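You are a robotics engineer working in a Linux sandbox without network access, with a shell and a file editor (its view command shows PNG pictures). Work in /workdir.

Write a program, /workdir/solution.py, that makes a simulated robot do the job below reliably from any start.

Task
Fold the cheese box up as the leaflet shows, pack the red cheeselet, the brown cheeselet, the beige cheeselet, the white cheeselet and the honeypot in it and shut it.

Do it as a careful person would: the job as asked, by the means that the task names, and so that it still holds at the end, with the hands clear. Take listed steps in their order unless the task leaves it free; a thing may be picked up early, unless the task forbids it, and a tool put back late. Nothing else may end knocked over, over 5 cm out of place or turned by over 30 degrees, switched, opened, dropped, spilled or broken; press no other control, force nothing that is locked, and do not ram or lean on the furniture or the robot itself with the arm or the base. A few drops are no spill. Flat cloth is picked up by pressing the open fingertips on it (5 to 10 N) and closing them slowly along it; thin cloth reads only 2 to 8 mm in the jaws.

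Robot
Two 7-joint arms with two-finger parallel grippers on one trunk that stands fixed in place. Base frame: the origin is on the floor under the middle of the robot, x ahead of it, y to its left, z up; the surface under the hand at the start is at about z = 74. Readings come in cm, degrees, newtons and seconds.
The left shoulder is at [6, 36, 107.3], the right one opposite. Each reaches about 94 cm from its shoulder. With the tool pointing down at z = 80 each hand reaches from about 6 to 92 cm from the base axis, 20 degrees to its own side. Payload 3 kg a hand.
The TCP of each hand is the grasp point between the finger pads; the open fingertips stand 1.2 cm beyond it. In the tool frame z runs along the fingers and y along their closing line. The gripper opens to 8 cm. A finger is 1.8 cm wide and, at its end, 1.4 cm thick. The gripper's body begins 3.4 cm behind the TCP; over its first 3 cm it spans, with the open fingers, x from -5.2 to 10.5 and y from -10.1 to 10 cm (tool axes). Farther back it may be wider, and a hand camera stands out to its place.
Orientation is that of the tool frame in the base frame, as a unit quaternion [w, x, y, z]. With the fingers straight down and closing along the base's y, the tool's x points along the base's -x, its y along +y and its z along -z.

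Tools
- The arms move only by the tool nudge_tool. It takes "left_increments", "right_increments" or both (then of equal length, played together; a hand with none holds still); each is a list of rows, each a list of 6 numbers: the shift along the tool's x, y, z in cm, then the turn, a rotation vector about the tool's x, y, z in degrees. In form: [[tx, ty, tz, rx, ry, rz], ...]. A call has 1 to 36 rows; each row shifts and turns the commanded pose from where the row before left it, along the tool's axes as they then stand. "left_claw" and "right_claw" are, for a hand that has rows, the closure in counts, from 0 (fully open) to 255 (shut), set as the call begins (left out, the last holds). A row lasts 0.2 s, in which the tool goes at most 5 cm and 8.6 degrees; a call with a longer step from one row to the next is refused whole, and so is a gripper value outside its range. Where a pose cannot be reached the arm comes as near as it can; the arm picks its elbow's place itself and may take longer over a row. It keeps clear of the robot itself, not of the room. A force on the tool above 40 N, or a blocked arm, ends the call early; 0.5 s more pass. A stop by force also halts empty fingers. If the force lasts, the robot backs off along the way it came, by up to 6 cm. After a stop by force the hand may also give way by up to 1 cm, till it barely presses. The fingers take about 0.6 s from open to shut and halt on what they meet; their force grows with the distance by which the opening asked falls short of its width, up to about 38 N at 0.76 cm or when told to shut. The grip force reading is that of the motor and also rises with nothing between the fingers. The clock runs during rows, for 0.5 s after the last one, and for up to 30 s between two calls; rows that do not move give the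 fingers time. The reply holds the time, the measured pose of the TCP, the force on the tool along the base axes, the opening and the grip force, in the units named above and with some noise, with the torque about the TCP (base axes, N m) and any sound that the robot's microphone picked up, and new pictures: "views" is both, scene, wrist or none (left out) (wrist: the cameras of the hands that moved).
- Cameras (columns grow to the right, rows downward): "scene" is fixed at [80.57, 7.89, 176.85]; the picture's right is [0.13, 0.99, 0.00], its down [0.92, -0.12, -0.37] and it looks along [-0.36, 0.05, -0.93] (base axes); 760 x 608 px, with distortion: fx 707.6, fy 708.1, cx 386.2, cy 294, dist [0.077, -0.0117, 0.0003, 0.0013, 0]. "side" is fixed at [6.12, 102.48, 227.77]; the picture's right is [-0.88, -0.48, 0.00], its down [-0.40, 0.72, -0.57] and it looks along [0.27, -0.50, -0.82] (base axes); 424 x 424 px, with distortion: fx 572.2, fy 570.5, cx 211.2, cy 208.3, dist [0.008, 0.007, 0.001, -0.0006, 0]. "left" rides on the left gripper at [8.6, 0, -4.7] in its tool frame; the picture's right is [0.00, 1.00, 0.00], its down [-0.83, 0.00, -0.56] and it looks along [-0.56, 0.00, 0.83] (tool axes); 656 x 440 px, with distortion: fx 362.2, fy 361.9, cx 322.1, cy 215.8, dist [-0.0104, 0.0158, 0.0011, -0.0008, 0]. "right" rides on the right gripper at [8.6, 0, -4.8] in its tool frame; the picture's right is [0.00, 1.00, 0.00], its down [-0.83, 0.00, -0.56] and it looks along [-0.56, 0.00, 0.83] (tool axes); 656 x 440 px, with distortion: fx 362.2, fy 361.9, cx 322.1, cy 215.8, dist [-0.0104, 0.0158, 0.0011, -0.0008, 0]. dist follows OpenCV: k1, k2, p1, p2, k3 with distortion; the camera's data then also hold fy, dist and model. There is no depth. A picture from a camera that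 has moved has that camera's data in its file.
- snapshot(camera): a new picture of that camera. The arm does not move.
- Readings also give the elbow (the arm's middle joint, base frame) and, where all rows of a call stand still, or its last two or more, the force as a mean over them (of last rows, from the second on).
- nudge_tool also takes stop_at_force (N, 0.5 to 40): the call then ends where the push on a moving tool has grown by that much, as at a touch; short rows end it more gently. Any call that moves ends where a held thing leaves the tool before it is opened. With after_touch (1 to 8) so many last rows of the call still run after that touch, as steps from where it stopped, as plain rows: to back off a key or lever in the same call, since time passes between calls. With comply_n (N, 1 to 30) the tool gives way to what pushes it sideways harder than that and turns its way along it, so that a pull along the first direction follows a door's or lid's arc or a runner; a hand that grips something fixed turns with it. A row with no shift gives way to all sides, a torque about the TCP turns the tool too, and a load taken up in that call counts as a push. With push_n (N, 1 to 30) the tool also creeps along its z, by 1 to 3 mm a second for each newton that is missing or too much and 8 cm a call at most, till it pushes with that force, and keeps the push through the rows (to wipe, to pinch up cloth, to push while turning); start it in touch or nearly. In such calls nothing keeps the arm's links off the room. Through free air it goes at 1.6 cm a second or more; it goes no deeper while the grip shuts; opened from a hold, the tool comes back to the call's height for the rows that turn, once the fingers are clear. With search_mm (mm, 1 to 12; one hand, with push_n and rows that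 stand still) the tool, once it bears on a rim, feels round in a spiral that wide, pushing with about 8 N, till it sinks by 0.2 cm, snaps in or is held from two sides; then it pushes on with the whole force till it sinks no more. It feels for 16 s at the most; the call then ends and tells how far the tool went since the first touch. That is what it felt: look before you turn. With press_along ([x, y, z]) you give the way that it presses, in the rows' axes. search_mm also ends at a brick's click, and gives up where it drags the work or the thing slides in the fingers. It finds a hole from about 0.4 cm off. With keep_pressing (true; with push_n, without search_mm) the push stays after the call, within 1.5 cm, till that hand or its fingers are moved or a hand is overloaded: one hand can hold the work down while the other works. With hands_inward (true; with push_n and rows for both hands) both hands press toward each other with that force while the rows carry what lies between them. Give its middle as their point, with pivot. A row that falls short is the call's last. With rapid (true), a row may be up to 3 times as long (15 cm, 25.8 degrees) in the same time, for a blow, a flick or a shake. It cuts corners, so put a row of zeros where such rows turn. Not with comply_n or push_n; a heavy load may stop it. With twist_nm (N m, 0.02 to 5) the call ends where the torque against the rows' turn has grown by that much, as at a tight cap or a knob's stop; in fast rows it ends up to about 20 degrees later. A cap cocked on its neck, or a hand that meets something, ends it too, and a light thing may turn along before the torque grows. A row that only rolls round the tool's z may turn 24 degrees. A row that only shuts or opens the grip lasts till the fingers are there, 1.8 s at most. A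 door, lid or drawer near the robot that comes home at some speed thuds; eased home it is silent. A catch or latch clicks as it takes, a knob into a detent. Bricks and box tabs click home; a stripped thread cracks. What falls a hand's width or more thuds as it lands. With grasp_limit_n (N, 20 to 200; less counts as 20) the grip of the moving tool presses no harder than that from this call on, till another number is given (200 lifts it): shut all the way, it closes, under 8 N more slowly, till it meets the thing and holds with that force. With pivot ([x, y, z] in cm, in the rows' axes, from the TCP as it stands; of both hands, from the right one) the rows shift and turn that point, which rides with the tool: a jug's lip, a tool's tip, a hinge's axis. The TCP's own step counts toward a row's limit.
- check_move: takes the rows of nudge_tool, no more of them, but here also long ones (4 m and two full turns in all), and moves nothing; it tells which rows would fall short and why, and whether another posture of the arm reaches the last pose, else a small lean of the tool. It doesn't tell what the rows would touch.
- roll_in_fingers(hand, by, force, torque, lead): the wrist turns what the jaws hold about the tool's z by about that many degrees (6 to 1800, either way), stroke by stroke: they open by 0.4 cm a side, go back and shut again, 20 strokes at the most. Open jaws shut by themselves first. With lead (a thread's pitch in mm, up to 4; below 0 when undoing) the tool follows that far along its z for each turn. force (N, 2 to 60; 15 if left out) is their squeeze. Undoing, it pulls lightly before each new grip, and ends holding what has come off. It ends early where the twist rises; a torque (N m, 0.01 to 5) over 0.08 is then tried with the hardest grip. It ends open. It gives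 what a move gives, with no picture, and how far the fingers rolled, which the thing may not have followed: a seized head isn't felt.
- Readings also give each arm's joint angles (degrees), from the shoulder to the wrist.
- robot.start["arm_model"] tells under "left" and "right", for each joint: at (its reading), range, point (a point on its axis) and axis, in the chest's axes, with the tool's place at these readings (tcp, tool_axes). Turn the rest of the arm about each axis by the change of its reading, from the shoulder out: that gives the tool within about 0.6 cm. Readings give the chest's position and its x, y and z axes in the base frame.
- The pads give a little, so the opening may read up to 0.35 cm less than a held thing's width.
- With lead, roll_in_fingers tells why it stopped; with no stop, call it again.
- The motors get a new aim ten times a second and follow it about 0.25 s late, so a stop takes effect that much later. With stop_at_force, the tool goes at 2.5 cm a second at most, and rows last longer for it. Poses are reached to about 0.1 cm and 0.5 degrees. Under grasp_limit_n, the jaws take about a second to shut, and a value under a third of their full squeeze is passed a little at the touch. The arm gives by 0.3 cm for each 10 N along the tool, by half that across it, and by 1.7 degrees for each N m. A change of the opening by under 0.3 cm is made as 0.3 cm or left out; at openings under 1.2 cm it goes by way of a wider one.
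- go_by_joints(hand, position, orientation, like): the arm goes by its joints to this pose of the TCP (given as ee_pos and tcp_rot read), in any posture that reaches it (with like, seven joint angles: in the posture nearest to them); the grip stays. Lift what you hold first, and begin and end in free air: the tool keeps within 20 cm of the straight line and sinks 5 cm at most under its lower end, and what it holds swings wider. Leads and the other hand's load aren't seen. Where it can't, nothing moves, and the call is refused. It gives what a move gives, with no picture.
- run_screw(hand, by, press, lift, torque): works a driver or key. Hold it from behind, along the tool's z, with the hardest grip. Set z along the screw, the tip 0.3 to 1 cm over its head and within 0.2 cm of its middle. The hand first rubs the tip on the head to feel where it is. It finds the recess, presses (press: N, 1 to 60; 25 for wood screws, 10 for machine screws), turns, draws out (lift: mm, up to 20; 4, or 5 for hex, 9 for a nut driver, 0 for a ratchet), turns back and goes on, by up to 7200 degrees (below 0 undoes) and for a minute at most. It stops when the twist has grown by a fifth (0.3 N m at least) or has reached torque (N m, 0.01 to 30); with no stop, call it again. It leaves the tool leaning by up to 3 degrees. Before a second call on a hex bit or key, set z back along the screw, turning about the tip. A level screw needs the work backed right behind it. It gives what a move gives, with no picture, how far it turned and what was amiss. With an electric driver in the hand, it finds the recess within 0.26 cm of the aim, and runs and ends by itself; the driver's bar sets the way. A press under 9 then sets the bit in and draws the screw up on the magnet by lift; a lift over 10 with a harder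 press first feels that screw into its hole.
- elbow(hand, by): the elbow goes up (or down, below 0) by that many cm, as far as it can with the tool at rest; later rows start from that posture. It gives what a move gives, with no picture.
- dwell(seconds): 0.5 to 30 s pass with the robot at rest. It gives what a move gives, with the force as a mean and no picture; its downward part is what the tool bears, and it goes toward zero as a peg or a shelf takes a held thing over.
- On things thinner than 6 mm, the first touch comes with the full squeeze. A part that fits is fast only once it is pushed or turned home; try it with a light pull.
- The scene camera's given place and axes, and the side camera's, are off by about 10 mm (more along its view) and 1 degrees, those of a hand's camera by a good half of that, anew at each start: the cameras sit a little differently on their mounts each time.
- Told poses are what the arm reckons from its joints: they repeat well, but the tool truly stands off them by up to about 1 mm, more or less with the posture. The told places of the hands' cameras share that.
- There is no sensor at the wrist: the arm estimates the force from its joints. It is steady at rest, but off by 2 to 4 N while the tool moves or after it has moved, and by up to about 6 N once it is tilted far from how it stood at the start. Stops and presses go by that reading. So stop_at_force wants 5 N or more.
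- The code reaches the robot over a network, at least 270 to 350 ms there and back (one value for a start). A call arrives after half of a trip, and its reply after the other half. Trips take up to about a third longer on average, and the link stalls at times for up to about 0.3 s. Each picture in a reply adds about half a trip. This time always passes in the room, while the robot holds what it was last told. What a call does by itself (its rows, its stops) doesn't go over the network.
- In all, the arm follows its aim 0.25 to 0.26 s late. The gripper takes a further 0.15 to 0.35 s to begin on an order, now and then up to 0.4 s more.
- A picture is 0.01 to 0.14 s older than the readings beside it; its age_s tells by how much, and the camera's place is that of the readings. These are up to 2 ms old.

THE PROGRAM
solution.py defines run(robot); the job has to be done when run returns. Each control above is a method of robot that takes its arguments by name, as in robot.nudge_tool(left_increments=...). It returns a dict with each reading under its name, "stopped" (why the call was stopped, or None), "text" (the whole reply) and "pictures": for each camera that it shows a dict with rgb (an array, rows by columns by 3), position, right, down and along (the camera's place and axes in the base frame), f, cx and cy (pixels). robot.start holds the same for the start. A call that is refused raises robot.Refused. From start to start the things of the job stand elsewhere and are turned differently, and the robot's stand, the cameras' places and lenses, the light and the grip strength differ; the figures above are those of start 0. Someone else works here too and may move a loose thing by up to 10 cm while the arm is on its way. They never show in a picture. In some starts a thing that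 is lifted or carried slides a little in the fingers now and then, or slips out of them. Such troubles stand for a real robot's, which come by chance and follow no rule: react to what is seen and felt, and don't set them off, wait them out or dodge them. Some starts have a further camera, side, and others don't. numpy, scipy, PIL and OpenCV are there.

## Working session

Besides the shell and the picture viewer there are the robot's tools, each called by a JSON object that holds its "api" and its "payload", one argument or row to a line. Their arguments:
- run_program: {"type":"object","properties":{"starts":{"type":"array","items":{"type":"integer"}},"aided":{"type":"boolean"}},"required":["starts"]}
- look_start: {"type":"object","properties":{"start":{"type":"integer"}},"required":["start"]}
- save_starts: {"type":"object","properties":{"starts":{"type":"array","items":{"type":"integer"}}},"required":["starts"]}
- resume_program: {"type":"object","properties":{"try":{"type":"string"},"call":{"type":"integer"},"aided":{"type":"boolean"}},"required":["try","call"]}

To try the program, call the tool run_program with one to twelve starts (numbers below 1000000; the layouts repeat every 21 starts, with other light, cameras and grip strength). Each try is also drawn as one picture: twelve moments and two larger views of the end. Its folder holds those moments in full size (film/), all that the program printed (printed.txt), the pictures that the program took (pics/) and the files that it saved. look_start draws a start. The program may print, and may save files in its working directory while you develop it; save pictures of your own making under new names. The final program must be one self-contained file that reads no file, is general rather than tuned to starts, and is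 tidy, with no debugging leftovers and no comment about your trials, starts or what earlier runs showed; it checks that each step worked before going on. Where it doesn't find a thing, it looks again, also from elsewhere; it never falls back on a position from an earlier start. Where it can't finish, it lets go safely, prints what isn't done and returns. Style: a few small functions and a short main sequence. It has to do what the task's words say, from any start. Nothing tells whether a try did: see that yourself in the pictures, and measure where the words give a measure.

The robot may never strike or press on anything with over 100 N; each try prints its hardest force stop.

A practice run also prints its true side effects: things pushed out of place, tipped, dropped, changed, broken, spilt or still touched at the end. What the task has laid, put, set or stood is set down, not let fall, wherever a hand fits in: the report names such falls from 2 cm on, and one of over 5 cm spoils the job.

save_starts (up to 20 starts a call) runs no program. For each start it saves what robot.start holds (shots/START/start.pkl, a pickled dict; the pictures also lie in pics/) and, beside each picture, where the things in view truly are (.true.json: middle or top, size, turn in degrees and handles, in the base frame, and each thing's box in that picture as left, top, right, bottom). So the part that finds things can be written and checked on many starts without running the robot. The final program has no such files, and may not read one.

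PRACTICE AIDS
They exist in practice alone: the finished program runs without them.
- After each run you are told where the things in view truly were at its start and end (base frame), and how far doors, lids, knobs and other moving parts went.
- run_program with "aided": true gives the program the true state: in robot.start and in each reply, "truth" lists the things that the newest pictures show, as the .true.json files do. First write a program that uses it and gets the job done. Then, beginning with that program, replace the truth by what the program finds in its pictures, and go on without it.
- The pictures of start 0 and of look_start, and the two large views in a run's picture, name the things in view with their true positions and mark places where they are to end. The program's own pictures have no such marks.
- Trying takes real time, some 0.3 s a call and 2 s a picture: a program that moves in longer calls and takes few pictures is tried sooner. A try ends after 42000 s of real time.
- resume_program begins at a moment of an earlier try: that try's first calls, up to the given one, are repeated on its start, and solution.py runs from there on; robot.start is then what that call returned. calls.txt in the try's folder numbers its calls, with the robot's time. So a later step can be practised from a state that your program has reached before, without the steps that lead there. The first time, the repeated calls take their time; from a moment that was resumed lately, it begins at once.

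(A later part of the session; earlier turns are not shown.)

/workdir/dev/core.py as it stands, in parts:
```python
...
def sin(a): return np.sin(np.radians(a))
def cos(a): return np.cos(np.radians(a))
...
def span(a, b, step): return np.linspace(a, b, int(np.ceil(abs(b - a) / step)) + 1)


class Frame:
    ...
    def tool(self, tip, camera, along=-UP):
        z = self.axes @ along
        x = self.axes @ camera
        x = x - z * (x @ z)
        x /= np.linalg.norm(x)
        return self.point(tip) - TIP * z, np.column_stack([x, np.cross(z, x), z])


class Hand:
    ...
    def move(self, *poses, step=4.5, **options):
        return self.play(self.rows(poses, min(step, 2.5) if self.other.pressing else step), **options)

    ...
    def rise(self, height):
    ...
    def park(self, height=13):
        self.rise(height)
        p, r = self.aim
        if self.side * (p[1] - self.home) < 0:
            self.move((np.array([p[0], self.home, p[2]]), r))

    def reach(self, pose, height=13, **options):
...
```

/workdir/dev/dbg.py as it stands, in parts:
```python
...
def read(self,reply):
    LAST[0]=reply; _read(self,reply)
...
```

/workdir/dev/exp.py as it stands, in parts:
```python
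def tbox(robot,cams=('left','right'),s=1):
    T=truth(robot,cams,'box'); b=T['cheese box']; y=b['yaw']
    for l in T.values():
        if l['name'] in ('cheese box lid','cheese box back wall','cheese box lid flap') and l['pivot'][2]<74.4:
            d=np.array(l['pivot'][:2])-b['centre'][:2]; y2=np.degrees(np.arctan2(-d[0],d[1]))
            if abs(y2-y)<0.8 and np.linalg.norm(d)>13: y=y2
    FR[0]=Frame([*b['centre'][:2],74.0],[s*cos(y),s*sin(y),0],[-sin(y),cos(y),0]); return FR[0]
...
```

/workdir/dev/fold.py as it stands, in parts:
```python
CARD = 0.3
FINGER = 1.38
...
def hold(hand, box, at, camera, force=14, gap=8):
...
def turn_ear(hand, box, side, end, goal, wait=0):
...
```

```bash
cd /workdir; cat dev/core.py; cat dev/dbg.py
```

```text
import numpy as np
import cv2
from scipy.spatial.transform import Rotation

HANDS = ("left", "right")
TIP = 1.25
TABLE = 74.0
PARK = 28
ELBOW_OUT = [-55, 42, 72, 135, -52, 50, 45]
UP = np.array([0.0, 0.0, 1.0])
U = np.array([1.0, 0.0, 0.0])
V = np.array([0.0, 1.0, 0.0])


class Failed(Exception):
    pass


def sin(a): return np.sin(np.radians(a))
def cos(a): return np.cos(np.radians(a))
def turn(axis, a): return Rotation.from_rotvec(np.radians(a) * np.asarray(axis, float)).as_matrix()
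def span(a, b, step): return np.linspace(a, b, int(np.ceil(abs(b - a) / step)) + 1)


class Frame:
    def __init__(self, origin, u, v):
        self.origin = np.array(origin, float)
        self.axes = np.column_stack([u, v, UP])

    def point(self, p): return self.origin + np.asarray(p, float) @ self.axes.T
    def local(self, p): return (np.asarray(p, float) - self.origin) @ self.axes

    def tool(self, tip, camera, along=-UP):
        z = self.axes @ along
        x = self.axes @ camera
        x = x - z * (x @ z)
        x /= np.linalg.norm(x)
        return self.point(tip) - TIP * z, np.column_stack([x, np.cross(z, x), z])


class Hand:
    def __init__(self, robot, name):
        self.robot, self.name = robot, name
        self.side = 1 if name == "left" else -1
        self.read(robot.start)
        self.aim = self.pose
        self.pressing = False

    def read(self, reply):
        w, x, y, z = reply[self.name + "_tcp_rot"]
        self.pose = np.array(reply[self.name + "_ee_pos"]), Rotation.from_quat([x, y, z, w]).as_matrix()
        self.force = np.array(reply[self.name + "_ft_force"])
        self.gap = reply[self.name + "_finger_gap"]
        self.reply = reply

    def tip(self): return self.pose[0] + TIP * self.pose[1][:, 2]

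    def rows(self, poses, step):
        (p0, r0), rows = self.aim, []
        for p, r in poses:
            spin = Rotation.from_matrix(r0.T @ r).as_rotvec()
            n = int(max(np.linalg.norm(p - p0) / step, np.degrees(np.linalg.norm(spin)) / 8.4)) + 1
            for i in range(n):
                axes = r0 @ Rotation.from_rotvec(spin * i / n).as_matrix()
                rows.append(np.r_[(p - p0) @ axes / n, np.degrees(spin) / n].tolist())
            p0, r0 = p, r
        self.aim = p0, r0
        return rows

    def play(self, rows, gap=None, **options):
        if gap is not None:
            options[self.name + "_claw"] = int(round(255 * (1 - gap / 8)))
        for i in range(0, len(rows), 36):
            self.read(self.robot.nudge_tool(**{self.name + "_increments": rows[i:i + 36]}, **options))
            if self.reply["stopped"] or "out of reach" in self.reply["text"]:
                self.aim = self.pose
                return False
        if np.linalg.norm(self.pose[0] - self.aim[0]) > 0.5 + 0.03 * np.linalg.norm(self.force):
            self.aim = self.pose
            return False
        return True

    def spread(self, x=52):
        """Take a posture with the elbow swung outward, which leaves the middle free for both hands."""
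        self.rise(16)
        self.read(self.robot.go_by_joints(hand=self.name, position=[x, self.home, TABLE + 16],
                                          orientation=[0, 0, 1, 0], like=ELBOW_OUT))
        self.aim = self.pose

    def move(self, *poses, step=4.5, **options):
        return self.play(self.rows(poses, min(step, 2.5) if self.other.pressing else step), **options)

    def shift(self, by, **options):
        return self.move((self.aim[0] + by, self.aim[1]), **options)

    def feel(self, by, force=6, step=0.15):
        return not self.shift(by, step=step, stop_at_force=force)

    def grip(self, gap, **options):
        self.play([[0.0] * 6], gap=gap, **options)

    def rise(self, height):
        self.aim = self.pose if self.pressing else self.aim
        if self.pressing:
            self.pressing = False
            self.shift(1.5 * UP, step=0.8)
            self.aim = self.pose
        lack = TABLE + height + TIP - self.aim[0][2]
        if lack > 0.1:
            self.shift(lack * UP)

    def park(self, height=13):
        self.rise(height)
        p, r = self.aim
        if self.side * (p[1] - self.home) < 0:
            self.move((np.array([p[0], self.home, p[2]]), r))

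    def reach(self, pose, height=13, **options):
        p, r = pose
        self.rise(height)
        here, now = self.aim
        top = np.array([p[0], p[1], max(TABLE + height + TIP, p[2])])
        way = [(top, r), pose]
        if np.trace(now.T @ r) < 2.7 or abs(here[0] - p[0]) > 12:
            self.park(height)
            here = self.aim[0]
            way.insert(0, (np.array([p[0], here[1], top[2]]), r))
            if now[:, 0] @ r[:, 0] < -0.5:
                way.insert(0, (here, Frame([0, 0, 0], U, V).tool([0, 0, 0], self.side * V)[1]))
        return self.move(*way, **options)
np.set_printoptions(precision=2,suppress=True,linewidth=200)
LOG=open('log.txt','w',buffering=1)
def log(*a): print(*a,file=LOG)
FR=[None]
NCALL=[0]
def odd(r): return [l for l in r['text'].split('\n') if not l.startswith(('time','left_','right_','chest','stops so far','left joints','right joints','stopped','STOP','taken','truth','picture')) and l.strip() and 'pics/' not in l and not (r['stopped'] and r['stopped'][:30] in l)] or ''
_play=Hand.play
def play(self,rows,gap=None,**o):
    aim=self.aim
    ok=_play(self,rows,gap,**o)
    fr=FR[0]
    loc=(lambda p:fr.local(p)) if fr else (lambda p:p)
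    ax=fr.axes if fr else np.eye(3)
    log('t%.1f'%self.reply['time'],self.name[0].upper(),len(rows),'tip',loc(self.tip()),'err',(self.pose[0]-aim[0])@ax,'r%.1f'%np.degrees(Rotation.from_matrix(self.pose[1].T@aim[1]).magnitude()),'F',self.force@ax,'g%.2f'%self.gap,'E',np.array(self.reply[self.name+'_elbow']).round().astype(int),'oF',np.array(self.reply[('left' if self.name=='right' else 'right')+'_ft_force'])@ax,('STOP '+self.reply['stopped'][11:75] if self.reply['stopped'] else ''),odd(self.reply))
    if "limit" in (self.reply["stopped"] or ""): raise Failed(self.reply["stopped"])
    return ok
Hand.play=play
SHORT=lambda n:'LID' if n[11:]=='lid' else 'FLAP' if 'flap' in n else ''.join(w[0] for w in n[11:].split()).upper()
def truth(robot,cams=('scene',),tag=''):
    T={}
    for c in cams:
        r=robot.snapshot(camera=c)
        if odd(r): log('RES snap',str(odd(r))[:200])
        for t in r.get('truth',[]): T[t['name']]=t
    b=T.get('cheese box',{})
    log('   TRUTH',tag,b.get('centre'),b.get('yaw'),b.get('tilt'),' '.join('%s=%.1f'%(SHORT(n),t['now']) for n,t in sorted(T.items()) if 'now' in t))
    return T

def _pts(p,r):
    B=[(-3,3,-10.1,10.1,-10.5,-3.4),(-5.2,10.5,-2.6,2.6,-9,-3.4),(-5.5,5.5,-5.5,5.5,-25,-10.5)]
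    return B,p,r
def clearance(a,b):
    best=99
    for (B1,p1,r1),(B2,p2,r2) in ((_pts(*a),_pts(*b)),(_pts(*b),_pts(*a))):
        P=np.array([[x,y,z] for c in B1 for x in np.linspace(c[0],c[1],5) for y in np.linspace(c[2],c[3],7) for z in np.linspace(c[4],c[5],4)])
        Q=(P@r1.T+p1-p2)@r2
        for c in B2:
            lo,hi=np.array(c[0::2]),np.array(c[1::2])
            best=min(best,np.linalg.norm(np.maximum(0,np.maximum(lo-Q,Q-hi)),axis=1).min())
    return best
_rows=Hand.rows
def rows(self,poses,step):
    o='left' if self.name=='right' else 'right'
    rp=LAST[0] or self.reply
    w,x,y,z=rp[o+'_tcp_rot']; other=np.array(rp[o+'_ee_pos']),Rotation.from_quat([x,y,z,w]).as_matrix()
    prev=self.aim; m=99
    for q in poses:
        if min(np.linalg.norm(q[0]-other[0]),np.linalg.norm(prev[0]-other[0]))<45:
            n=int(np.linalg.norm(q[0]-prev[0])/2.5)+1
            m=min([m]+[clearance((prev[0]+(q[0]-prev[0])*(i+1)/n,q[1]),other) for i in range(n)])
        prev=q
    if m<1.5: log('RES CLEARANCE %.1f'%m,self.name,FR[0].local(poses[-1][0]))
    if m<0.05: raise Failed('hands would touch')
    return _rows(self,poses,step)
Hand.rows=rows
LAST=[None]
_read=Hand.read
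def read(self,reply):
    LAST[0]=reply; _read(self,reply)
Hand.read=read
class Counted:
    def __init__(self,r,n): self.r,self.n,self.start,self.Refused=r,n,r.start,r.Refused
    def __getattr__(self,k):
        f=getattr(self.r,k)
        def g(*a,**o):
            self.n+=1; return f(*a,**o)
        return g
```

```bash
cd /workdir; cat dev/fold.py; cat dev/exp.py; cat dev/mk dev/ev
```

```text
CARD = 0.3
FINGER = 1.38
STILL = [[0.0] * 6]


def hold(hand, box, at, camera, force=14, gap=8):
    hand.reach(box.tool([at[0], at[1], 1.0], camera), gap=gap, height=7)
    if not hand.feel(-1.5 * UP):
        raise Failed("no card")
    hand.play(STILL * 4, push_n=force, keep_pressing=True)
    for _ in range(2):
        give = hand.rows([(hand.aim[0] + hand.force * [0.02, 0.02, 0], hand.aim[1])], 1)
        hand.play(give + STILL * 2, push_n=force, keep_pressing=True)
    hand.pressing = True


def lift_edge(hand, box, hinge, out, width, camera, top, preload, gap=0, wait=0, height=0):
    start = hinge + (width + FINGER + gap / 2 + 0.7) * out
    hand.reach(box.tool(start + 0.6 * UP, camera), gap=gap, height=7)
    hand.feel(-1.1 * UP)
    floor = hand.tip()[2]
    hand.shift(0.1 * UP)
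    o = box.axes @ out
    hand.feel(-1.6 * o)
    log('RES off %.2f' % ((box.local(hand.tip()) - hinge) @ out - FINGER - width - gap / 2))
    p, r = hand.aim
    p = p + (floor - hand.tip()[2]) * UP
    at = lambda a, preload: (p - width * o - height * UP + turn(np.cross(o, UP), a) @ ((width - preload) * o + height * UP), r)
    hand.move(at(0, preload), step=0.2)
    step = min(3, 25 / width)
    hand.move(*[at(a, preload) for a in (*span(step, 10, step), *span(12, top, 3))])
    if wait:
        hand.robot.dwell(seconds=wait)
    TR(hand, 'lifted')
    hand.move(*[at(a, preload * (2 * a / top - 1) * 2 - preload) for a in span(top, top * 0.5, 3)])
    hand.shift(1.2 * o + 0.6 * UP, step=0.5)


def lever(holder, lifter, box, side, hinge, held, lifted, width, wait=0, gap=8, open=0, height=0):
    hold(holder, box, (side * held[0], held[1]), side * U, gap=gap)
    lift_edge(lifter, box, np.array([side * hinge, lifted, 0]), -side * U, width, lifter.outward, 55, 0.3 + 0.2 * height, wait=wait, gap=open, height=height)
    holder.aim, holder.pressing = holder.pose, False
    holder.shift(2.4 * UP, step=0.2)
    holder.rise(7)
    TR(holder, 'rest')


def fold_over(hand, box, hinge, out, width, camera, goal, wait, start=20, gap=0):
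    finger = 0.9 if abs(camera @ out) > 0.5 else FINGER + gap / 2
    def at(angle, radius, drop=0.0):
        reach = radius * cos(angle) + CARD / 2 * sin(angle) + finger
        height = radius * sin(angle) + CARD / 2 * (1 - cos(angle)) - drop
        return box.tool(hinge + reach * out + max(height, 0.2) * UP, camera)
    hand.reach(at(start, width + 0.8, 1.4), gap=gap, height=7)
    hand.move(*[at(a, width, 1.1) for a in span(start, 40, 5)]); TR(hand, '40')
    hand.move(*[at(a, width, 1.1) for a in span(45, 90, 5)], *[at(a, width - 1.1) for a in span(95, goal, 5)])
    if wait:
        hand.robot.dwell(seconds=wait)
    TR(hand, 'over')
    hand.move(*[at(a, width - 1.1) for a in span(goal, 90, 8)], at(60, width, 1.1))
    hand.rise(7)
    TR(hand, 'rest')


def turn_ear(hand, box, side, end, goal, wait=0):
    def at(angle):
        corner = np.array([(8.65 + 0.7 * min(1, (angle / 110) ** 2)) * side, 8.8 * end, 3.0])
        along = np.array([-side * sin(angle), end * cos(angle), 0])
        normal = np.array([side * cos(angle), end * sin(angle), 0])
        off = FINGER * abs(cos(angle)) + 0.9 * abs(sin(angle)) + CARD / 2
        return box.tool(corner + 4.2 * along + off * normal, -V)
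    p, r = at(0)
    hand.reach((p + 2.5 * side * box.axes @ U, r), gap=0, height=7)
    hand.move(*[at(a) for a in span(0, goal, 6)], step=0.6)
    if wait:
        hand.robot.dwell(seconds=wait)
    hand.move(*[at(a) for a in span(goal, 60, 10)])
    hand.rise(7)
    TR(hand, 'ear rest')


def roll_front(F, K, box):
    hold(K, box, (0, 13.2), -U)
    lift_edge(F, box, -9.15 * V, -V, 10.3, -U, 60, 0.4, gap=3.3)
    at = lambda v, z: box.tool([0, v - 1.65 - FINGER, z], -U)
    up = lambda a: at(-9.15 - 10.2 * cos(a), 10.2 * sin(a) - 0.95)
    over = lambda a: at(-8.8 + 3.9 * sin(a), 5.3 + 3.9 * cos(a))
    F.move(at(-20.4, 2.5), *[up(a) for a in span(20, 96, 4)]); TR(F, '96')
    F.move(*[over(a) for a in span(10, 90, 5)]); TR(F, 'over')
    for back in (75, 60, 75):
        F.move(at(-4.9, 4.8), step=0.15)
        F.move(*[over(a) for a in (*span(90, back, 5), *span(back, 90, 5))]); TR(F, 'pumped')
    F.move(at(-4.9, 4.8), at(-5, 4.2), at(-5, 1.6), step=0.2, stop_at_force=20); TR(F, 'down')
    log('RES call', F.robot.n)


def latch_front(F, K, box):
    K.rise(13)
    lean = lambda v, z, a: box.tool([0, v, z], -U, V * sin(a) - U * sin(4) - UP)
    G = lambda t: (log('RES', t, F.gap, F.reply[F.name + '_grasp_force']), TR(F, t))
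    F.move(lean(-8.4, 1.2, 0), gap=2.2, step=0.2); G('2.2')
    F.move(lean(-8.7, 1.2, 0), gap=0, step=0.2); G('shut')
    for a in (8, -3, 8, -3):
        F.move(*[lean(-8.8, 1.2, x) for x in (a / 3, a * 2 / 3, a, a)]); G(a)
    F.move(lean(-8.8, 1.2, 0))
    F.grip(4); G('open')
    F.rise(7)
    F.grip(0)
    F.feel(-2.5 * UP, force=15)
    F.play(STILL * 4, push_n=20); TR(F, 'pressed')
    F.pressing = True
    F.rise(7)
def tbox(robot,cams=('left','right'),s=1):
    T=truth(robot,cams,'box'); b=T['cheese box']; y=b['yaw']
    for l in T.values():
        if l['name'] in ('cheese box lid','cheese box back wall','cheese box lid flap') and l['pivot'][2]<74.4:
            d=np.array(l['pivot'][:2])-b['centre'][:2]; y2=np.degrees(np.arctan2(-d[0],d[1]))
            if abs(y2-y)<0.8 and np.linalg.norm(d)>13: y=y2
    FR[0]=Frame([*b['centre'][:2],74.0],[s*cos(y),s*sin(y),0],[-sin(y),cos(y),0]); return FR[0]
def run(robot):
    global TR
    robot=Counted(robot,BASE)
    K,F=Hand(robot,'left'),Hand(robot,'right'); K.other,F.other=F,K
    for h in (K,F): h.pressing=h.force[2]>8
    K.outward,F.outward=V,-V; K.home,F.home=50,-30
    TR=lambda h,tag:truth(robot,[h.name],tag)
    def sides(box):
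        F.spread(); K.spread()
        lever(F,K,box,-1,8.65,(11.9,-3.2),7,22.15,wait=15)
        K.rise(7)
        lever(K,F,tbox(robot),1,8.65,(11.9,3.2),-7,21.8,wait=15,height=1.7)
    def walls(box):
        F.rise(7); K.park(7)
        hold(F,box,(0,-18.3),-V)
        for s in (1,-1): fold_over(K,box,np.array([s*8.65,-3,0]),s*U,4.85,V,142,25)
    def ears(box):
        F.rise(7)
        hold(K,box,(0,28.5),V)
        for s,e in ((-1,1),(1,1),(1,-1),(-1,-1)): turn_ear(F,box,s,e,140)
    def front(box):
        K.rise(7); F.park(7); K.spread(); F.spread()
        roll_front(F,K,box); latch_front(F,K,box)
    def wings(box):
        K.spread(); F.spread()
        lever(F,K,box,-1,8.2,(10.9,23.8),28,20.25,gap=7,wait=15)
        K.rise(7)
        lever(K,F,tbox(robot),1,8.2,(10.9,23.8),19.8,20.0,gap=7,wait=15,height=1.4)
    def flap(box):
        F.rise(7); K.rise(7); K.park(); F.park(); K.spread(); F.spread()
        K.reach(box.tool([0,42,7],-U))
        hold(F,box,(0,22.5),-V,gap=5)
        lift_edge(K,box,31.37*V,V,3.98,-U,60,0.5,gap=8)
    def over(box):
        F.rise(7)
        hold(F,box,(0,13.2),-U)
        fold_over(K,box,31.37*V,V,3.98,-U,165,0,gap=8)
        for s in (1,-1): fold_over(K,box,np.array([s*8.2,28.3,0]),s*U,3.85,V,165,0)
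    for k,stage in list(enumerate((sides,walls,ears,front,wings,flap,over)))[FIRST:LASTS+1]:
        log('RES STAGE',k,stage.__name__,'call',robot.n)
        stage(tbox(robot,('scene',) if k==0 else ('left','right')) if k else FR.__setitem__(0,Frame([51.5,5.8,74.0],[cos(2.5),sin(2.5),0],[-sin(2.5),cos(2.5),0])) or FR[0])
        for h in (K,F): h.rise(7)
    log('RES END call',robot.n)
    truth(robot,['scene','left','right'],'end')
BASE,FIRST,LASTS=70,2,3
#!/bin/bash
cd /workdir; cat dev/core.py dev/dbg.py dev/fold.py dev/exp.py > solution.py; python3 -m py_compile solution.py
#!/bin/bash
# events with the move before on the same line
/workdir/dev/cl 400 | grep -v CLEARANCE | python3 -c "
import sys,re
prev=''
for l in sys.stdin:
    l=l.strip()
    if l.startswith('TRUTH'):
        l=re.sub(r', 7\d\.\d\]',']',l); print(l[6:],'|',prev); prev=''
    elif l.startswith('RES') or re.search('LIMIT|reach|heard|short',l): print(l[:200])
    else:
        m=re.match(r't\S+ (.) \d+ tip (\[.*?\]) F (\[.*?\])',l)
        prev=(m.group(1)+' '+' '.join('%.1f'%float(x) for x in m.group(2)[1:-1].split())+' F '+' '.join('%.0f'%float(x) for x in m.group(3)[1:-1].split())) if m else l
"; /workdir/dev/lg | grep CLEARANCE | sort -k3 -n | head -2; tail -1 $(ls -d /workdir/runs/* | tail -1)/printed.txt
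```

```bash
cd /workdir; dev/cl 400 | head -60; cat dev/cl; ls runs/045_start15 runs/045_start15/pics | head -60
```

```text
RES STAGE 2 ears call 70
 TRUTH box [51.8, 5.4, 74.2] 3.0 0 BW=2.6 LS=81.1 RS=80.9
t249.7 R 2 tip [-0.45 -18.37 1.15] F [1.2 0.04 -0.1 ] g7.96 oF [-0.38 0.42 -0.1 ] 
t251.1 R 2 tip [-0.37 -18.41 7.05] F [0.7 0.06 0.2 ] g7.96 oF [-0.37 0.52 0.4 ] 
t254.1 L 10 tip [0.03 28.54 0.97] F [0.08 -0.3 -0.2 ] g8.00 oF [0.26 1.19 1.2 ] 
t256.7 L 11 tip [0.03 28.48 0.25] F [-0.14 -0.69 1.1 ] g8.00 oF [-0.05 1. 1.3 ] STOP
t258.3 L 4 tip [0.03 28.47 0.21] F [-3.52 -0.22 13.5 ] g8.00 oF [0.05 1. 1.4 ] 
t259.8 L 3 tip [0.03 28.48 0.21] F [-0.95 -0.85 13.9 ] g8.00 oF [0.15 0.99 1.4 ] 
t261.2 L 3 tip [0.03 28.48 0.21] F [-0.85 -0.96 13.9 ] g8.00 oF [0.06 1.1 1.4 ] 
t263.7 R 7 tip [-1.29 -35.35 6.96] F [0.87 1.26 0.3 ] g7.96 oF [-0.91 -0.15 13.6 ] 
t270.2 R 28 tip [-12.72 12.98 3.06] F [-0.18 0.41 1.3 ] g0.00 oF [-1.35 -0.83 14.7 ] 
t277.0 R 29 tip [-5.35 6.78 3.18] F [-1.79 2.1 2.1 ] g0.00 oF [3.04 -6.87 14.6 ] 
t279.7 R 9 tip [-6.05 12.24 3.09] F [-1.06 -1.05 2.6 ] g0.00 oF [3.25 -2.97 14. ] 
t280.9 R 2 tip [-6. 12.19 7.04] F [0.68 -0.44 0.3 ] g0.00 oF [1.08 -0.46 15.9 ] 
 TRUTH ear rest [55.4, 5.8, 74.2] 9.0 0 LS=81.1 RS=80.6
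t286.3 R 19 tip [-8.55 -35.11 6.96] F [0.08 -0.3 0.7 ] g0.00 oF [1.47 -0.68 15.8 ] 
t293.3 R 30 tip [13.05 13.09 4.28] F [2.44 2.68 16.6 ] g0.00 oF [1.66 -0.79 15. ] 
t300.2 R 30 tip [4.68 8.03 3.29] F [-6. 21.24 21.6 ] g0.00 oF [2.35 -10.64 14.4 ] 
t302.7 R 9 tip [6.28 8.64 3.36] F [0.89 -2.15 8.9 ] g0.00 oF [0.18 1.59 5. ] LIMIT
#!/bin/bash
/workdir/dev/lg | sed -E 's/ E \[[^]]*\]//; s/ [A-Z]+=-?[01]\.[0-9]//g; s/STOP row.*limit.*/LIMIT/; s/STOP row.*/STOP/; s/ err \[[^]]*\] r[0-9.]*//; s/  +/ /g; s/\[ /[/g' | cut -c1-${1:-130}
runs/045_start15:
calls.txt
film
film.png
log.txt
pics
printed.txt
solution.py

runs/045_start15/pics:
095_left.json
095_left.png
096_left.json
096_left.png
097_right.json
097_right.png
112_right.json
112_right.png
```

View /workdir/runs/045_start15/film.png

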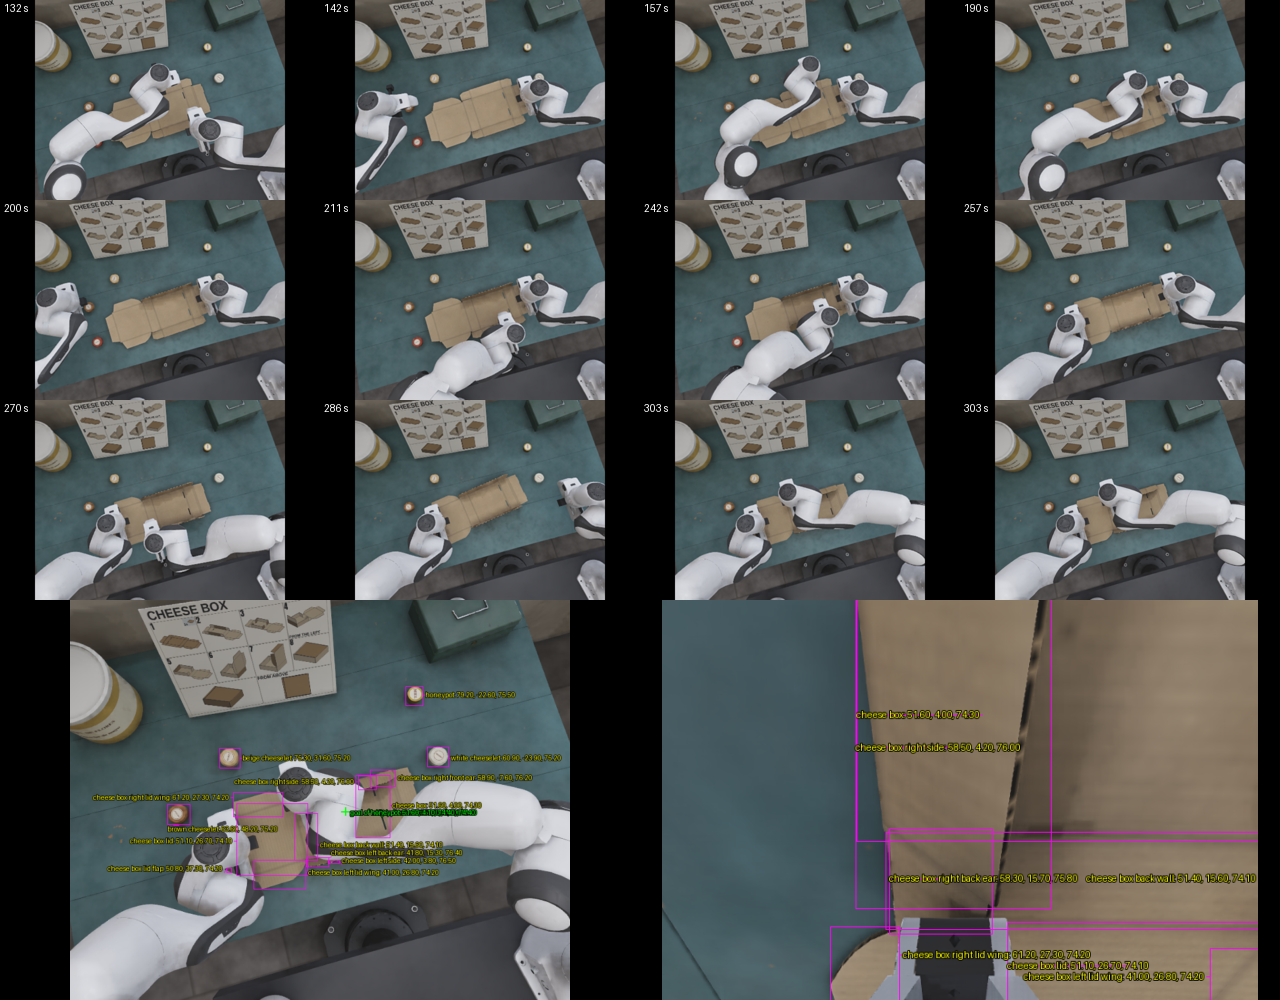

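```bash
cd /workdir; cat runs/045_start15/log.txt | cut -c1-260; cat runs/045_start15/printed.txt | tail -30; python3 - <<'E'
import json
d=json.load(open('shots/15/pics/'+[f for f in __import__('os').listdir('shots/15/pics') if 'scene.true' in f][0]))
for t in (d if isinstance(d,list) else d.get('things',d)): print(t)
E
```

```text
RES STAGE 2 ears call 70
   TRUTH box [51.8, 5.4, 74.2] 3.0 0 BW=2.6 FW=-0.0 IW=0.0 LBE=-1.1 LFE=-1.2 LS=81.1 RFE=-1.3 RS=80.9 WT=-0.0
t249.7 R 2 tip [ -0.45 -18.37   1.15] err [-0.24 -0.07 -0.62] r0.5 F [ 1.2   0.04 -0.1 ] g7.96 E [ 30 -36 129] oF [-0.38  0.42 -0.1 ]  
t251.1 R 2 tip [ -0.37 -18.41   7.05] err [ 0.08 -0.04  0.05] r0.2 F [0.7  0.06 0.2 ] g7.96 E [ 27 -36 132] oF [-0.37  0.52  0.4 ]  
t254.1 L 10 tip [ 0.03 28.54  0.97] err [ 0.03  0.04 -0.03] r0.2 F [ 0.08 -0.3  -0.2 ] g8.00 E [ 26  45 132] oF [0.26 1.19 1.2 ]  
t256.7 L 11 tip [ 0.03 28.48  0.25] err [ 0.03 -0.02  0.75] r0.1 F [-0.14 -0.69  1.1 ] g8.00 E [ 26  45 131] oF [-0.05  1.    1.3 ] STOP row 9 (left hand): the force on the tool changed by as much as w 
t258.3 L 4 tip [ 0.03 28.47  0.21] err [-0.   -0.01 -0.04] r0.0 F [-3.52 -0.22 13.5 ] g8.00 E [ 26  45 131] oF [0.05 1.   1.4 ]  
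t259.8 L 3 tip [ 0.03 28.48  0.21] err [ 0.07  0.   -0.04] r0.0 F [-0.95 -0.85 13.9 ] g8.00 E [ 26  45 131] oF [0.15 0.99 1.4 ]  
t261.2 L 3 tip [ 0.03 28.48  0.21] err [ 0.09  0.02 -0.04] r0.0 F [-0.85 -0.96 13.9 ] g8.00 E [ 26  45 131] oF [0.06 1.1  1.4 ]  
t263.7 R 7 tip [ -1.29 -35.35   6.96] err [ 0.05  0.02 -0.04] r0.3 F [0.87 1.26 0.3 ] g7.96 E [ 23 -42 135] oF [-0.91 -0.15 13.6 ]  
t270.2 R 28 tip [-12.72  12.98   3.06] err [-0.04 -0.03  0.06] r0.3 F [-0.18  0.41  1.3 ] g0.00 E [ 29 -20 124] oF [-1.35 -0.83 14.7 ]  
t277.0 R 29 tip [-5.35  6.78  3.18] err [-0.07  0.04  0.18] r0.5 F [-1.79  2.1   2.1 ] g0.00 E [ 31 -24 124] oF [ 3.04 -6.87 14.6 ]  
t279.7 R 9 tip [-6.05 12.24  3.09] err [-0.02 -0.07  0.09] r0.3 F [-1.06 -1.05  2.6 ] g0.00 E [ 31 -21 122] oF [ 3.25 -2.97 14.  ]  
t280.9 R 2 tip [-6.   12.19  7.04] err [ 0.03 -0.12  0.04] r0.4 F [ 0.68 -0.44  0.3 ] g0.00 E [ 30 -22 124] oF [ 1.08 -0.46 15.9 ]  
   TRUTH ear rest [55.4, 5.8, 74.2] 9.0 0 BW=-1.4 LBE=1.5 LLW=1.4 LS=81.1 LID=1.1 FLAP=0.5 RBE=-1.2 RLW=1.4 RS=80.6
t286.3 R 19 tip [ -8.55 -35.11   6.96] err [-0.04 -0.11 -0.04] r0.1 F [ 0.08 -0.3   0.7 ] g0.00 E [ 19 -40 137] oF [ 1.47 -0.68 15.8 ]  
t293.3 R 30 tip [13.05 13.09  4.28] err [0.36 0.09 1.28] r0.5 F [ 2.44  2.68 16.6 ] g0.00 E [ 31 -15 107] oF [ 1.66 -0.79 15.  ]  
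t300.2 R 30 tip [4.68 8.03 3.29] err [-0.61  1.28  0.29] r1.3 F [-6.   21.24 21.6 ] g0.00 E [ 33 -23 119] oF [  2.35 -10.64  14.4 ]  
t302.7 R 9 tip [6.28 8.64 3.36] err [ 0.25 -3.63  0.36] r1.5 F [ 0.89 -2.15  8.9 ] g0.00 E [ 33 -21 118] oF [0.18 1.59 5.  ] STOP row 9 (right hand): the force on the tool passed its limit at 43 
Traceback (most recent call last):
  File "solution.py", line 358, in run
    stage(tbox(robot,('scene',) if k==0 else ('left','right')) if k else FR.__setitem__(0,Frame([51.5,5.8,74.0],[cos(2.5),sin(2.5),0],[-sin(2.5),cos(2.5),0])) or FR[0])
    ~~~~~^^^^^^^^^^^^^^^^^^^^^^^^^^^^^^^^^^^^^^^^^^^^^^^^^^^^^^^^^^^^^^^^^^^^^^^^^^^^^^^^^^^^^^^^^^^^^^^^^^^^^^^^^^^^^^^^^^^^^^^^^^^^^^^^^^^^^^^^^^^^^^^^^^^^^^^^^^^^^^^
  File "solution.py", line 337, in ears
    for s,e in ((-1,1),(1,1),(1,-1),(-1,-1)): turn_ear(F,box,s,e,140)
                                              ~~~~~~~~^^^^^^^^^^^^^^^
  File "solution.py", line 275, in turn_ear
    hand.move(*[at(a) for a in span(goal, 60, 10)])
    ~~~~~~~~~^^^^^^^^^^^^^^^^^^^^^^^^^^^^^^^^^^^^^^
  File "solution.py", line 91, in move
    return self.play(self.rows(poses, min(step, 2.5) if self.other.pressing else step), **options)
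           ~~~~~~~~~^^^^^^^^^^^^^^^^^^^^^^^^^^^^^^^^^^^^^^^^^^^^^^^^^^^^^^^^^^^^^^^^^^^^^^^^^^^^^^
  File "solution.py", line 145, in play
    if "limit" in (self.reply["stopped"] or ""): raise Failed(self.reply["stopped"])
                                                 ^^^^^^^^^^^^^^^^^^^^^^^^^^^^^^^^^^^
<run_path>.Failed: stopped in row 9 (right hand): the force on the tool passed its limit at 43 N (the readings are from after the stop); the commanded pose is now the measured one
{'name': 'cheese box', 'centre': [51.5, 5.8, 74.1], 'size': [17.3, 18.3, 0.3], 'yaw': 3.0, 'tilt': 0, 'foot_top_z': [74.0, 74.3], 'box': [351, 269, 478, 393]}
{'name': 'red cheeselet', 'centre': [44.6, 47.6, 75.2], 'size': [5.2, 5.2, 2.3], 'yaw': 106.0, 'tilt': 0, 'foot_top_z': [74.0, 76.3]}
{'name': 'cheese box inside', 'top': [51.5, 6.0, 74.3], 'size': [14.6, 14.6], 'yaw': 3.0}
{'name': 'brown cheeselet', 'centre': [63.6, 48.2, 75.2], 'size': [5.2, 5.2, 2.3], 'yaw': 24.0, 'tilt': 0, 'foot_top_z': [74.0, 76.3], 'box': [148, 310, 182, 341]}
{'name': 'beige cheeselet', 'centre': [75.3, 31.6, 75.2], 'size': [5.2, 5.2, 2.3], 'yaw': 150.0, 'tilt': 0, 'foot_top_z': [74.0, 76.3], 'box': [227, 225, 258, 255]}
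{'name': 'white cheeselet', 'centre': [60.9, -23.9, 75.2], 'size': [5.2, 5.2, 2.3], 'yaw': -144.0, 'tilt': 0, 'foot_top_z': [74.0, 76.3], 'box': [543, 223, 575, 252]}
{'name': 'honeypot', 'centre': [79.2, -22.6, 75.5], 'size': [4.3, 4.3, 3.0], 'yaw': 165.0, 'tilt': 0, 'foot_top_z': [74.0, 77.0], 'box': [510, 131, 536, 160]}
{'name': 'cheese box wall top', 'centre': [52.1, -8.6, 74.1], 'moves': 'turns', 'axis': [-1.0, -0.04, 0.0], 'pivot': [52.1, -8.2, 74.1], 'now': -0.0, 'shut_open': [90.0, 0.0], 'box': [473, 262, 507, 351]}
{'name': 'cheese box front wall', 'centre': [52.0, -5.8, 74.1], 'moves': 'turns', 'axis': [-1.0, -0.04, 0.0], 'pivot': [51.9, -3.3, 74.1], 'now': -0.0, 'shut_open': [90.0, 0.0], 'box': [447, 261, 505, 361]}
{'name': 'cheese box inner wall', 'centre': [52.2, -11.3, 74.1], 'handles': [[52.3, -12.9, 74.1]], 'moves': 'turns', 'axis': [-1.0, -0.04, 0.0], 'pivot': [52.1, -8.9, 74.1], 'now': 0.0, 'shut_open': [90.0, 0.0], 'box': [477, 256, 531, 351]}
{'name': 'cheese box left front ear', 'centre': [40.9, -6.4, 74.1], 'handles': [[42.0, -8.7, 74.1]], 'moves': 'turns', 'axis': [-1.0, -0.04, 0.0], 'pivot': [40.7, -3.5, 74.1], 'now': -0.0, 'shut_open': [90.0, 0.0], 'box': [477, 354, 515, 388]}
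{'name': 'cheese box left lid wing', 'centre': [40.4, 28.4, 74.1], 'handles': [[38.9, 29.4, 74.1]], 'moves': 'turns', 'axis': [-0.04, 1.0, 0.0], 'pivot': [42.3, 28.2, 74.1], 'now': 0.0, 'shut_open': [90.0, 0.0], 'box': [273, 400, 349, 449]}
{'name': 'cheese box left side', 'centre': [40.4, 5.3, 74.1], 'moves': 'turns', 'axis': [-0.04, 1.0, 0.0], 'pivot': [42.8, 5.4, 74.1], 'now': 0.0, 'shut_open': [90.0, 0.0], 'box': [381, 362, 486, 420]}
{'name': 'cheese box right front ear', 'centre': [63.1, -5.4, 74.1], 'handles': [[62.8, -7.7, 74.1]], 'moves': 'turns', 'axis': [-1.0, -0.04, 0.0], 'pivot': [63.0, -2.5, 74.1], 'now': -0.0, 'shut_open': [90.0, 0.0], 'box': [438, 240, 476, 269]}
{'name': 'cheese box lid', 'centre': [50.5, 28.5, 74.1], 'moves': 'turns', 'axis': [1.0, 0.04, 0.0], 'pivot': [50.9, 19.9, 74.1], 'now': 0.0, 'shut_open': [90.0, 0.0], 'box': [232, 310, 352, 414]}
{'name': 'cheese box lid flap', 'centre': [50.0, 39.1, 74.1], 'handles': [[49.9, 40.4, 74.1]], 'moves': 'turns', 'axis': [1.0, 0.04, 0.0], 'pivot': [50.1, 37.1, 74.1], 'now': 0.0, 'shut_open': [90.0, 0.0], 'box': [212, 342, 254, 416]}
```

```bash
cd /workdir; python3 - <<'E'
import re
s=open('dev/fold.py').read()
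a=s.index('def turn_ear'); b=s.index('def roll_front')
s=s[:a]+'''def turn_ear(hand, box, side, end, goal, wait=0):
    def at(angle):
        corner = np.array([(8.65 + 0.7 * min(1, (angle / 110) ** 2)) * side, 8.8 * end, np.interp(angle, [0, 24], [1.8, 3.4])])
        along = np.array([-side * sin(angle), end * cos(angle), 0])
        normal = np.array([side * cos(angle), end * sin(angle), 0])
        off = FINGER * abs(cos(angle)) + 0.9 * abs(sin(angle)) + CARD / 2
        return box.tool(corner + 4.2 * along + off * normal, -V)
    p, r = at(0)
    hand.reach((p + 2.5 * side * box.axes @ U, r), gap=0, height=7)
    hand.move(*[at(a) for a in span(0, 24, 4)], step=0.6); TR(hand, 'ear 24')
    hand.move(*[at(a) for a in span(30, goal, 6)], step=0.6)
    if wait:
        hand.robot.dwell(seconds=wait)
    TR(hand, 'ear over')
    hand.move(*[at(a) for a in span(goal, 60, 10)])
    hand.rise(7)
    TR(hand, 'ear rest')


'''+s[b:]
open('dev/fold.py','w').write(s)
s=open('dev/exp.py').read()
s=s.replace('''        for s,e in ((-1,1),(1,1),(1,-1),(-1,-1)): turn_ear(F,box,s,e,140)''','''        for s in (-1,1): turn_ear(F,tbox(robot),s,1,140)
        K.rise(7); F.park(7)
        hold(K,tbox(robot),(0,17),V)
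        for s in (1,-1): turn_ear(F,tbox(robot),s,-1,140)''')
open('dev/exp.py','w').write(s)
E
dev/mk
```

```text
(no output)
```

{"api": "resume_program", "payload": {
  "try": "044_start15",
  "call": 70,
  "aided": true
}}

```text
start 15: the program ran to its end; ended at 483 s after 127 calls; force stops 0; side effects: none; picture: runs/046_start15/film.png
truly, at the start (base frame, cm): cheese box middle [51.5, 5.8, 74.1], turned 3.0 degrees; red cheeselet middle [44.6, 47.6, 75.2], turned 106.0 degrees; cheese box inside top [51.5, 6.0, 74.3], turned 3.0 degrees; brown cheeselet middle [63.6, 48.2, 75.2], turned 24.0 degrees; beige cheeselet middle [75.3, 31.6, 75.2], turned 150.0 degrees; white cheeselet middle [60.9, -23.9, 75.2], turned -144.0 degrees; honeypot middle [79.2, -22.6, 75.5], turned 165.0 degrees; cheese box wall top middle [52.1, -8.6, 74.1], turned to -0.0 degrees (shut 90.0, open 0.0); cheese box front wall middle [52.0, -5.8, 74.1], turned to -0.0 degrees (shut 90.0, open 0.0); cheese box inner wall middle [52.2, -11.3, 74.1], turned to 0.0 degrees (shut 90.0, open 0.0); cheese box left front ear middle [40.9, -6.4, 74.1], turned to -0.0 degrees (shut 90.0, open 0.0); cheese box left lid wing middle [40.4, 28.4, 74.1], turned to 0.0 degrees (shut 90.0, open 0.0); cheese box left side middle [40.4, 5.3, 74.1], turned to 0.0 degrees (shut 90.0, open 0.0); cheese box right front ear middle [63.1, -5.4, 74.1], turned to -0.0 degrees (shut 90.0, open 0.0); cheese box lid middle [50.5, 28.5, 74.1], turned to 0.0 degrees (shut 90.0, open 0.0); cheese box lid flap middle [50.0, 39.1, 74.1], turned to 0.0 degrees (shut 90.0, open 0.0)
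truly, at the end (base frame, cm): cheese box middle [53.2, 5.4, 74.2], turned 5.0 degrees; red cheeselet middle [44.6, 47.6, 75.2], turned 106.0 degrees; cheese box inside top [53.2, 5.6, 74.3], turned 5.0 degrees; brown cheeselet middle [63.6, 48.2, 75.2], turned 24.0 degrees; beige cheeselet middle [75.3, 31.6, 75.2], turned 150.0 degrees; white cheeselet middle [60.9, -23.9, 75.2], turned -144.0 degrees; honeypot middle [79.2, -22.6, 75.5], turned 165.0 degrees; cheese box wall top middle [53.9, -3.4, 79.1], turned to 85.6 degrees (shut 90.0, open 0.0); cheese box inner wall middle [53.9, -3.0, 76.7], turned to 93.5 degrees (shut 90.0, open 0.0); cheese box front wall middle [53.9, -3.7, 76.6], turned to 89.4 degrees (shut 90.0, open 0.0); cheese box right front ear middle [59.7, -2.9, 76.7], turned to 89.6 degrees (shut 90.0, open 0.0); cheese box left front ear middle [48.2, -3.9, 76.7], turned to 89.6 degrees (shut 90.0, open 0.0); cheese box right side middle [61.8, 6.2, 76.6], turned to 89.0 degrees (shut 90.0, open 0.0); cheese box right back ear middle [58.4, 15.4, 76.6], turned to 75.5 degrees (shut 90.0, open 0.0); cheese box left back ear middle [46.4, 14.2, 76.6], turned to 80.7 degrees (shut 90.0, open 0.0); cheese box left side middle [44.5, 4.7, 76.6], turned to 89.0 degrees (shut 90.0, open 0.0)
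truly, parts that move: cheese box wall top turns from 90 (shut) to 0 (open) degrees: -0 at the start, -0 to 98.2 on the way, 85.6 at the end; cheese box front wall turns from 90 (shut) to 0 (open) degrees: -0 at the start, -0 to 92.7 on the way, 89.4 at the end; cheese box inner wall turns from 90 (shut) to 0 (open) degrees: 0 at the start, 0 to 107.8 on the way, 93.5 at the end; cheese box left front ear turns from 90 (shut) to 0 (open) degrees: -0 at the start, -1.2 to 142.3 on the way, 89.6 at the end; cheese box left lid wing turns from 90 (shut) to 0 (open) degrees: 0 at the start, 0 to 1.4 on the way, 1.3 at the end; cheese box left side turns from 90 (shut) to 0 (open) degrees: 0 at the start, 0 to 93.9 on the way, 89 at the end; cheese box right front ear turns from 90 (shut) to 0 (open) degrees: -0 at the start, -1.3 to 142.3 on the way, 89.6 at the end; cheese box lid turns from 90 (shut) to 0 (open) degrees: 0 at the start, -2 to 0.9 on the way, 0 at the end
```

```bash
cd /workdir; dev/ev | cut -c1-200
```

```text
RES STAGE 2 ears call 70
box [51.8, 5.4] 3.0 0 BW=2.6 LS=81.1 RS=80.9 | 
box [51.8, 5.4] 3.0 3 | L -0.0 28.5 0.2 F -0 -0 14
ear 24 [51.8, 5.4] 3.0 0 LBE=18.6 LS=93.9 RS=80.8 | R -8.7 13.3 3.4 F -1 1 0
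ear over [53.4, 5.4] 5.0 0 LBE=151.6 LS=75.6 RS=80.8 | R -5.3 6.7 3.5 F 0 1 1
ear rest [53.4, 5.4] 5.0 0 LBE=81.1 LS=72.0 RS=80.8 | R -6.1 12.2 7.1 F 0 0 -1
box [53.4, 5.4] 5.0 0 LBE=81.1 LS=72.0 RS=80.8 | 
t297.2 R 31 tip [12.41 12.61 6.97] F [0.47 0.76 -0.2 ] g0.00 oF [0.87 -3.6 15.1 ] ['right hand out of reach, approached as far as the arm can: row 28 (row 28: the arm is stretched; short by 0.5 cm and
ear 24 [53.3, 5.4] 5.0 0 LBE=81.0 LS=72.0 RBE=18.2 RS=92.4 | R 8.7 13.4 3.4 F 1 -0 -0
ear over [53.2, 5.4] 5.0 0 LBE=81.0 LS=72.0 RBE=142.9 RS=80.3 | R 5.4 6.8 3.4 F -0 0 1
ear rest [53.2, 5.4] 5.0 0 LBE=81.0 LS=72.0 RBE=75.8 RS=75.4 | R 6.0 12.3 7.0 F 1 -0 1
box [53.2, 5.4] 5.0 0 LBE=81.0 RBE=75.8 | R 1.6 -35.6 7.1 F 0 1 2
box [53.2, 5.4] 5.0 0 LBE=81.0 LS=72.0 RBE=75.8 RS=75.4 | L 0.1 17.0 0.2 F -1 -0 14
ear 24 [53.2, 5.4] 5.0 1 LBE=81.0 RBE=75.8 RFE=21.7 | R 8.7 -13.3 3.5 F 1 1 -1
ear over [53.2, 5.4] 5.0 0 LBE=81.0 RBE=75.8 RFE=141.6 RS=81.5 | R 5.2 -6.6 3.5 F -1 -1 1
ear rest [53.2, 5.4] 5.0 0 LBE=81.0 RBE=75.8 RFE=75.3 | R 6.0 -12.2 7.1 F 1 -0 -0
box [53.2, 5.4] 5.0 0 LBE=81.0 RBE=75.8 RFE=75.3 | 
ear 24 [53.2, 5.4] 5.0 1 LBE=81.0 LFE=19.6 RBE=75.8 | R -8.6 -13.3 3.6 F -0 1 0
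ear over [53.2, 5.4] 5.0 0 LBE=81.0 LFE=142.1 LS=79.2 RBE=75.8 | R -5.3 -6.6 3.6 F 0 -1 1
ear rest [53.2, 5.4] 5.0 0 LBE=81.0 LFE=76.1 RBE=75.8 | R -6.0 -12.2 7.2 F 0 -0 0
RES STAGE 3 front call 134
box [53.2, 5.4] 5.0 0 LBE=81.0 LFE=76.1 RBE=75.8 RFE=75.2 | L -0.1 17.1 7.1 F 0 -1 -0
RES off 0.03
lifted [53.2, 5.6] 5.0 0 FW=47.3 IW=11.5 LBE=80.9 LFE=76.0 RBE=75.7 RFE=75.2 WT=12.6 | R -0.1 -17.3 8.7 F -2 -2 3
96 [53.2, 5.6] 5.0 0 FW=90.6 IW=6.8 LBE=80.9 LFE=91.5 RBE=75.7 RFE=91.5 WT=7.6 | R 0.0 -11.2 9.3 F -0 -2 1
over [53.2, 5.6] 5.0 0 FW=92.7 IW=21.0 LBE=80.9 LFE=112.1 RBE=75.7 RFE=112.0 WT=58.7 | R 0.0 -7.7 5.8 F -2 2 9
pumped [53.2, 5.6] 5.0 0 FW=90.9 IW=26.6 LBE=80.9 LFE=97.9 RBE=75.7 RFE=98.0 WT=59.7 | R 0.0 -7.8 5.6 F -1 1 5
pumped [53.2, 5.6] 5.0 0 FW=88.5 IW=24.3 LBE=80.9 LFE=94.5 RBE=75.7 RFE=94.5 WT=65.1 | R 0.1 -7.9 5.6 F -0 -0 4
pumped [53.2, 5.6] 5.0 0 FW=88.9 IW=22.9 LBE=80.9 LFE=94.0 RBE=75.7 RFE=94.0 WT=66.1 | R 0.0 -7.9 5.6 F 1 -0 4
down [53.2, 5.6] 5.0 0 FW=90.5 IW=48.0 LBE=80.9 LFE=90.3 RBE=75.7 RFE=90.2 WT=98.2 | R 0.1 -7.9 1.9 F -1 3 5
RES call 170
RES 2.2 2.34 8.2
2.2 [53.3, 5.3] 5.0 0 FW=90.2 IW=59.1 LBE=80.8 LFE=89.7 LS=90.4 RBE=75.6 RFE=89.7 RS=90.4 WT=97.7 | R 0.1 -8.2 1.6 F -1 2 9
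RES shut 1.84 34.6
shut [53.3, 5.2] 5.0 0 FW=89.7 IW=81.1 LBE=80.8 LFE=89.6 LS=88.9 RBE=75.6 RFE=89.6 RS=88.9 WT=83.0 | R 0.1 -8.6 1.6 F -1 1 8
RES 8 1.25 35.9
8 [53.3, 5.3] 5.0 2 FW=89.3 IW=101.7 LBE=80.8 LFE=89.6 LS=88.3 RBE=75.5 RFE=89.6 RS=88.3 WT=71.7 | R 0.1 -8.8 1.7 F -1 -2 10
RES -3 0.94 38.2
-3 [53.3, 5.6] 5.0 0 FW=90.5 IW=105.9 LBE=80.7 LFE=90.0 LS=88.5 RBE=75.5 RFE=90.0 RS=88.5 WT=74.4 | R 0.1 -8.8 1.5 F -0 -2 10
RES 8 0.92 38.8
8 [53.2, 5.5] 5.0 7 BW=-2.5 FW=89.9 IW=107.8 LBE=80.7 LFE=89.6 RBE=75.5 RFE=89.6 RS=88.5 WT=72.4 | R 0.1 -8.9 1.6 F 0 -4 11
RES -3 0.94 38.9
-3 [53.2, 5.6] 5.0 0 FW=90.5 IW=105.6 LBE=80.7 LFE=90.0 LS=88.6 RBE=75.5 RFE=90.0 RS=88.6 WT=74.6 | R 0.1 -8.7 1.5 F 0 1 7
RES open 4.02 0.1
open [53.2, 5.4] 5.0 0 FW=89.6 IW=103.7 LBE=80.7 LFE=89.6 LS=88.5 RBE=75.5 RFE=89.6 RS=88.5 WT=75.2 | R 0.1 -8.8 1.5 F 0 1 0
pressed [53.2, 5.4] 5.0 0 FW=90.5 IW=93.9 LBE=80.7 LFE=90.6 LS=89.0 RBE=75.5 RFE=90.6 RS=89.0 WT=85.2 | R 0.1 -8.6 5.2 F -1 -2 21
RES END call 194
end [53.2, 5.4] 5.0 0 FW=89.4 IW=93.5 LBE=80.7 LFE=89.6 LS=89.0 RBE=75.5 RFE=89.6 RS=89.0 WT=85.6 | R -0.0 -8.8 6.9 F 0 0 1
RES CLEARANCE 0.8 left [ 0.02 13.15  2.96]
RES CLEARANCE 0.9 right [ 0.   -7.93  6.05]
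```

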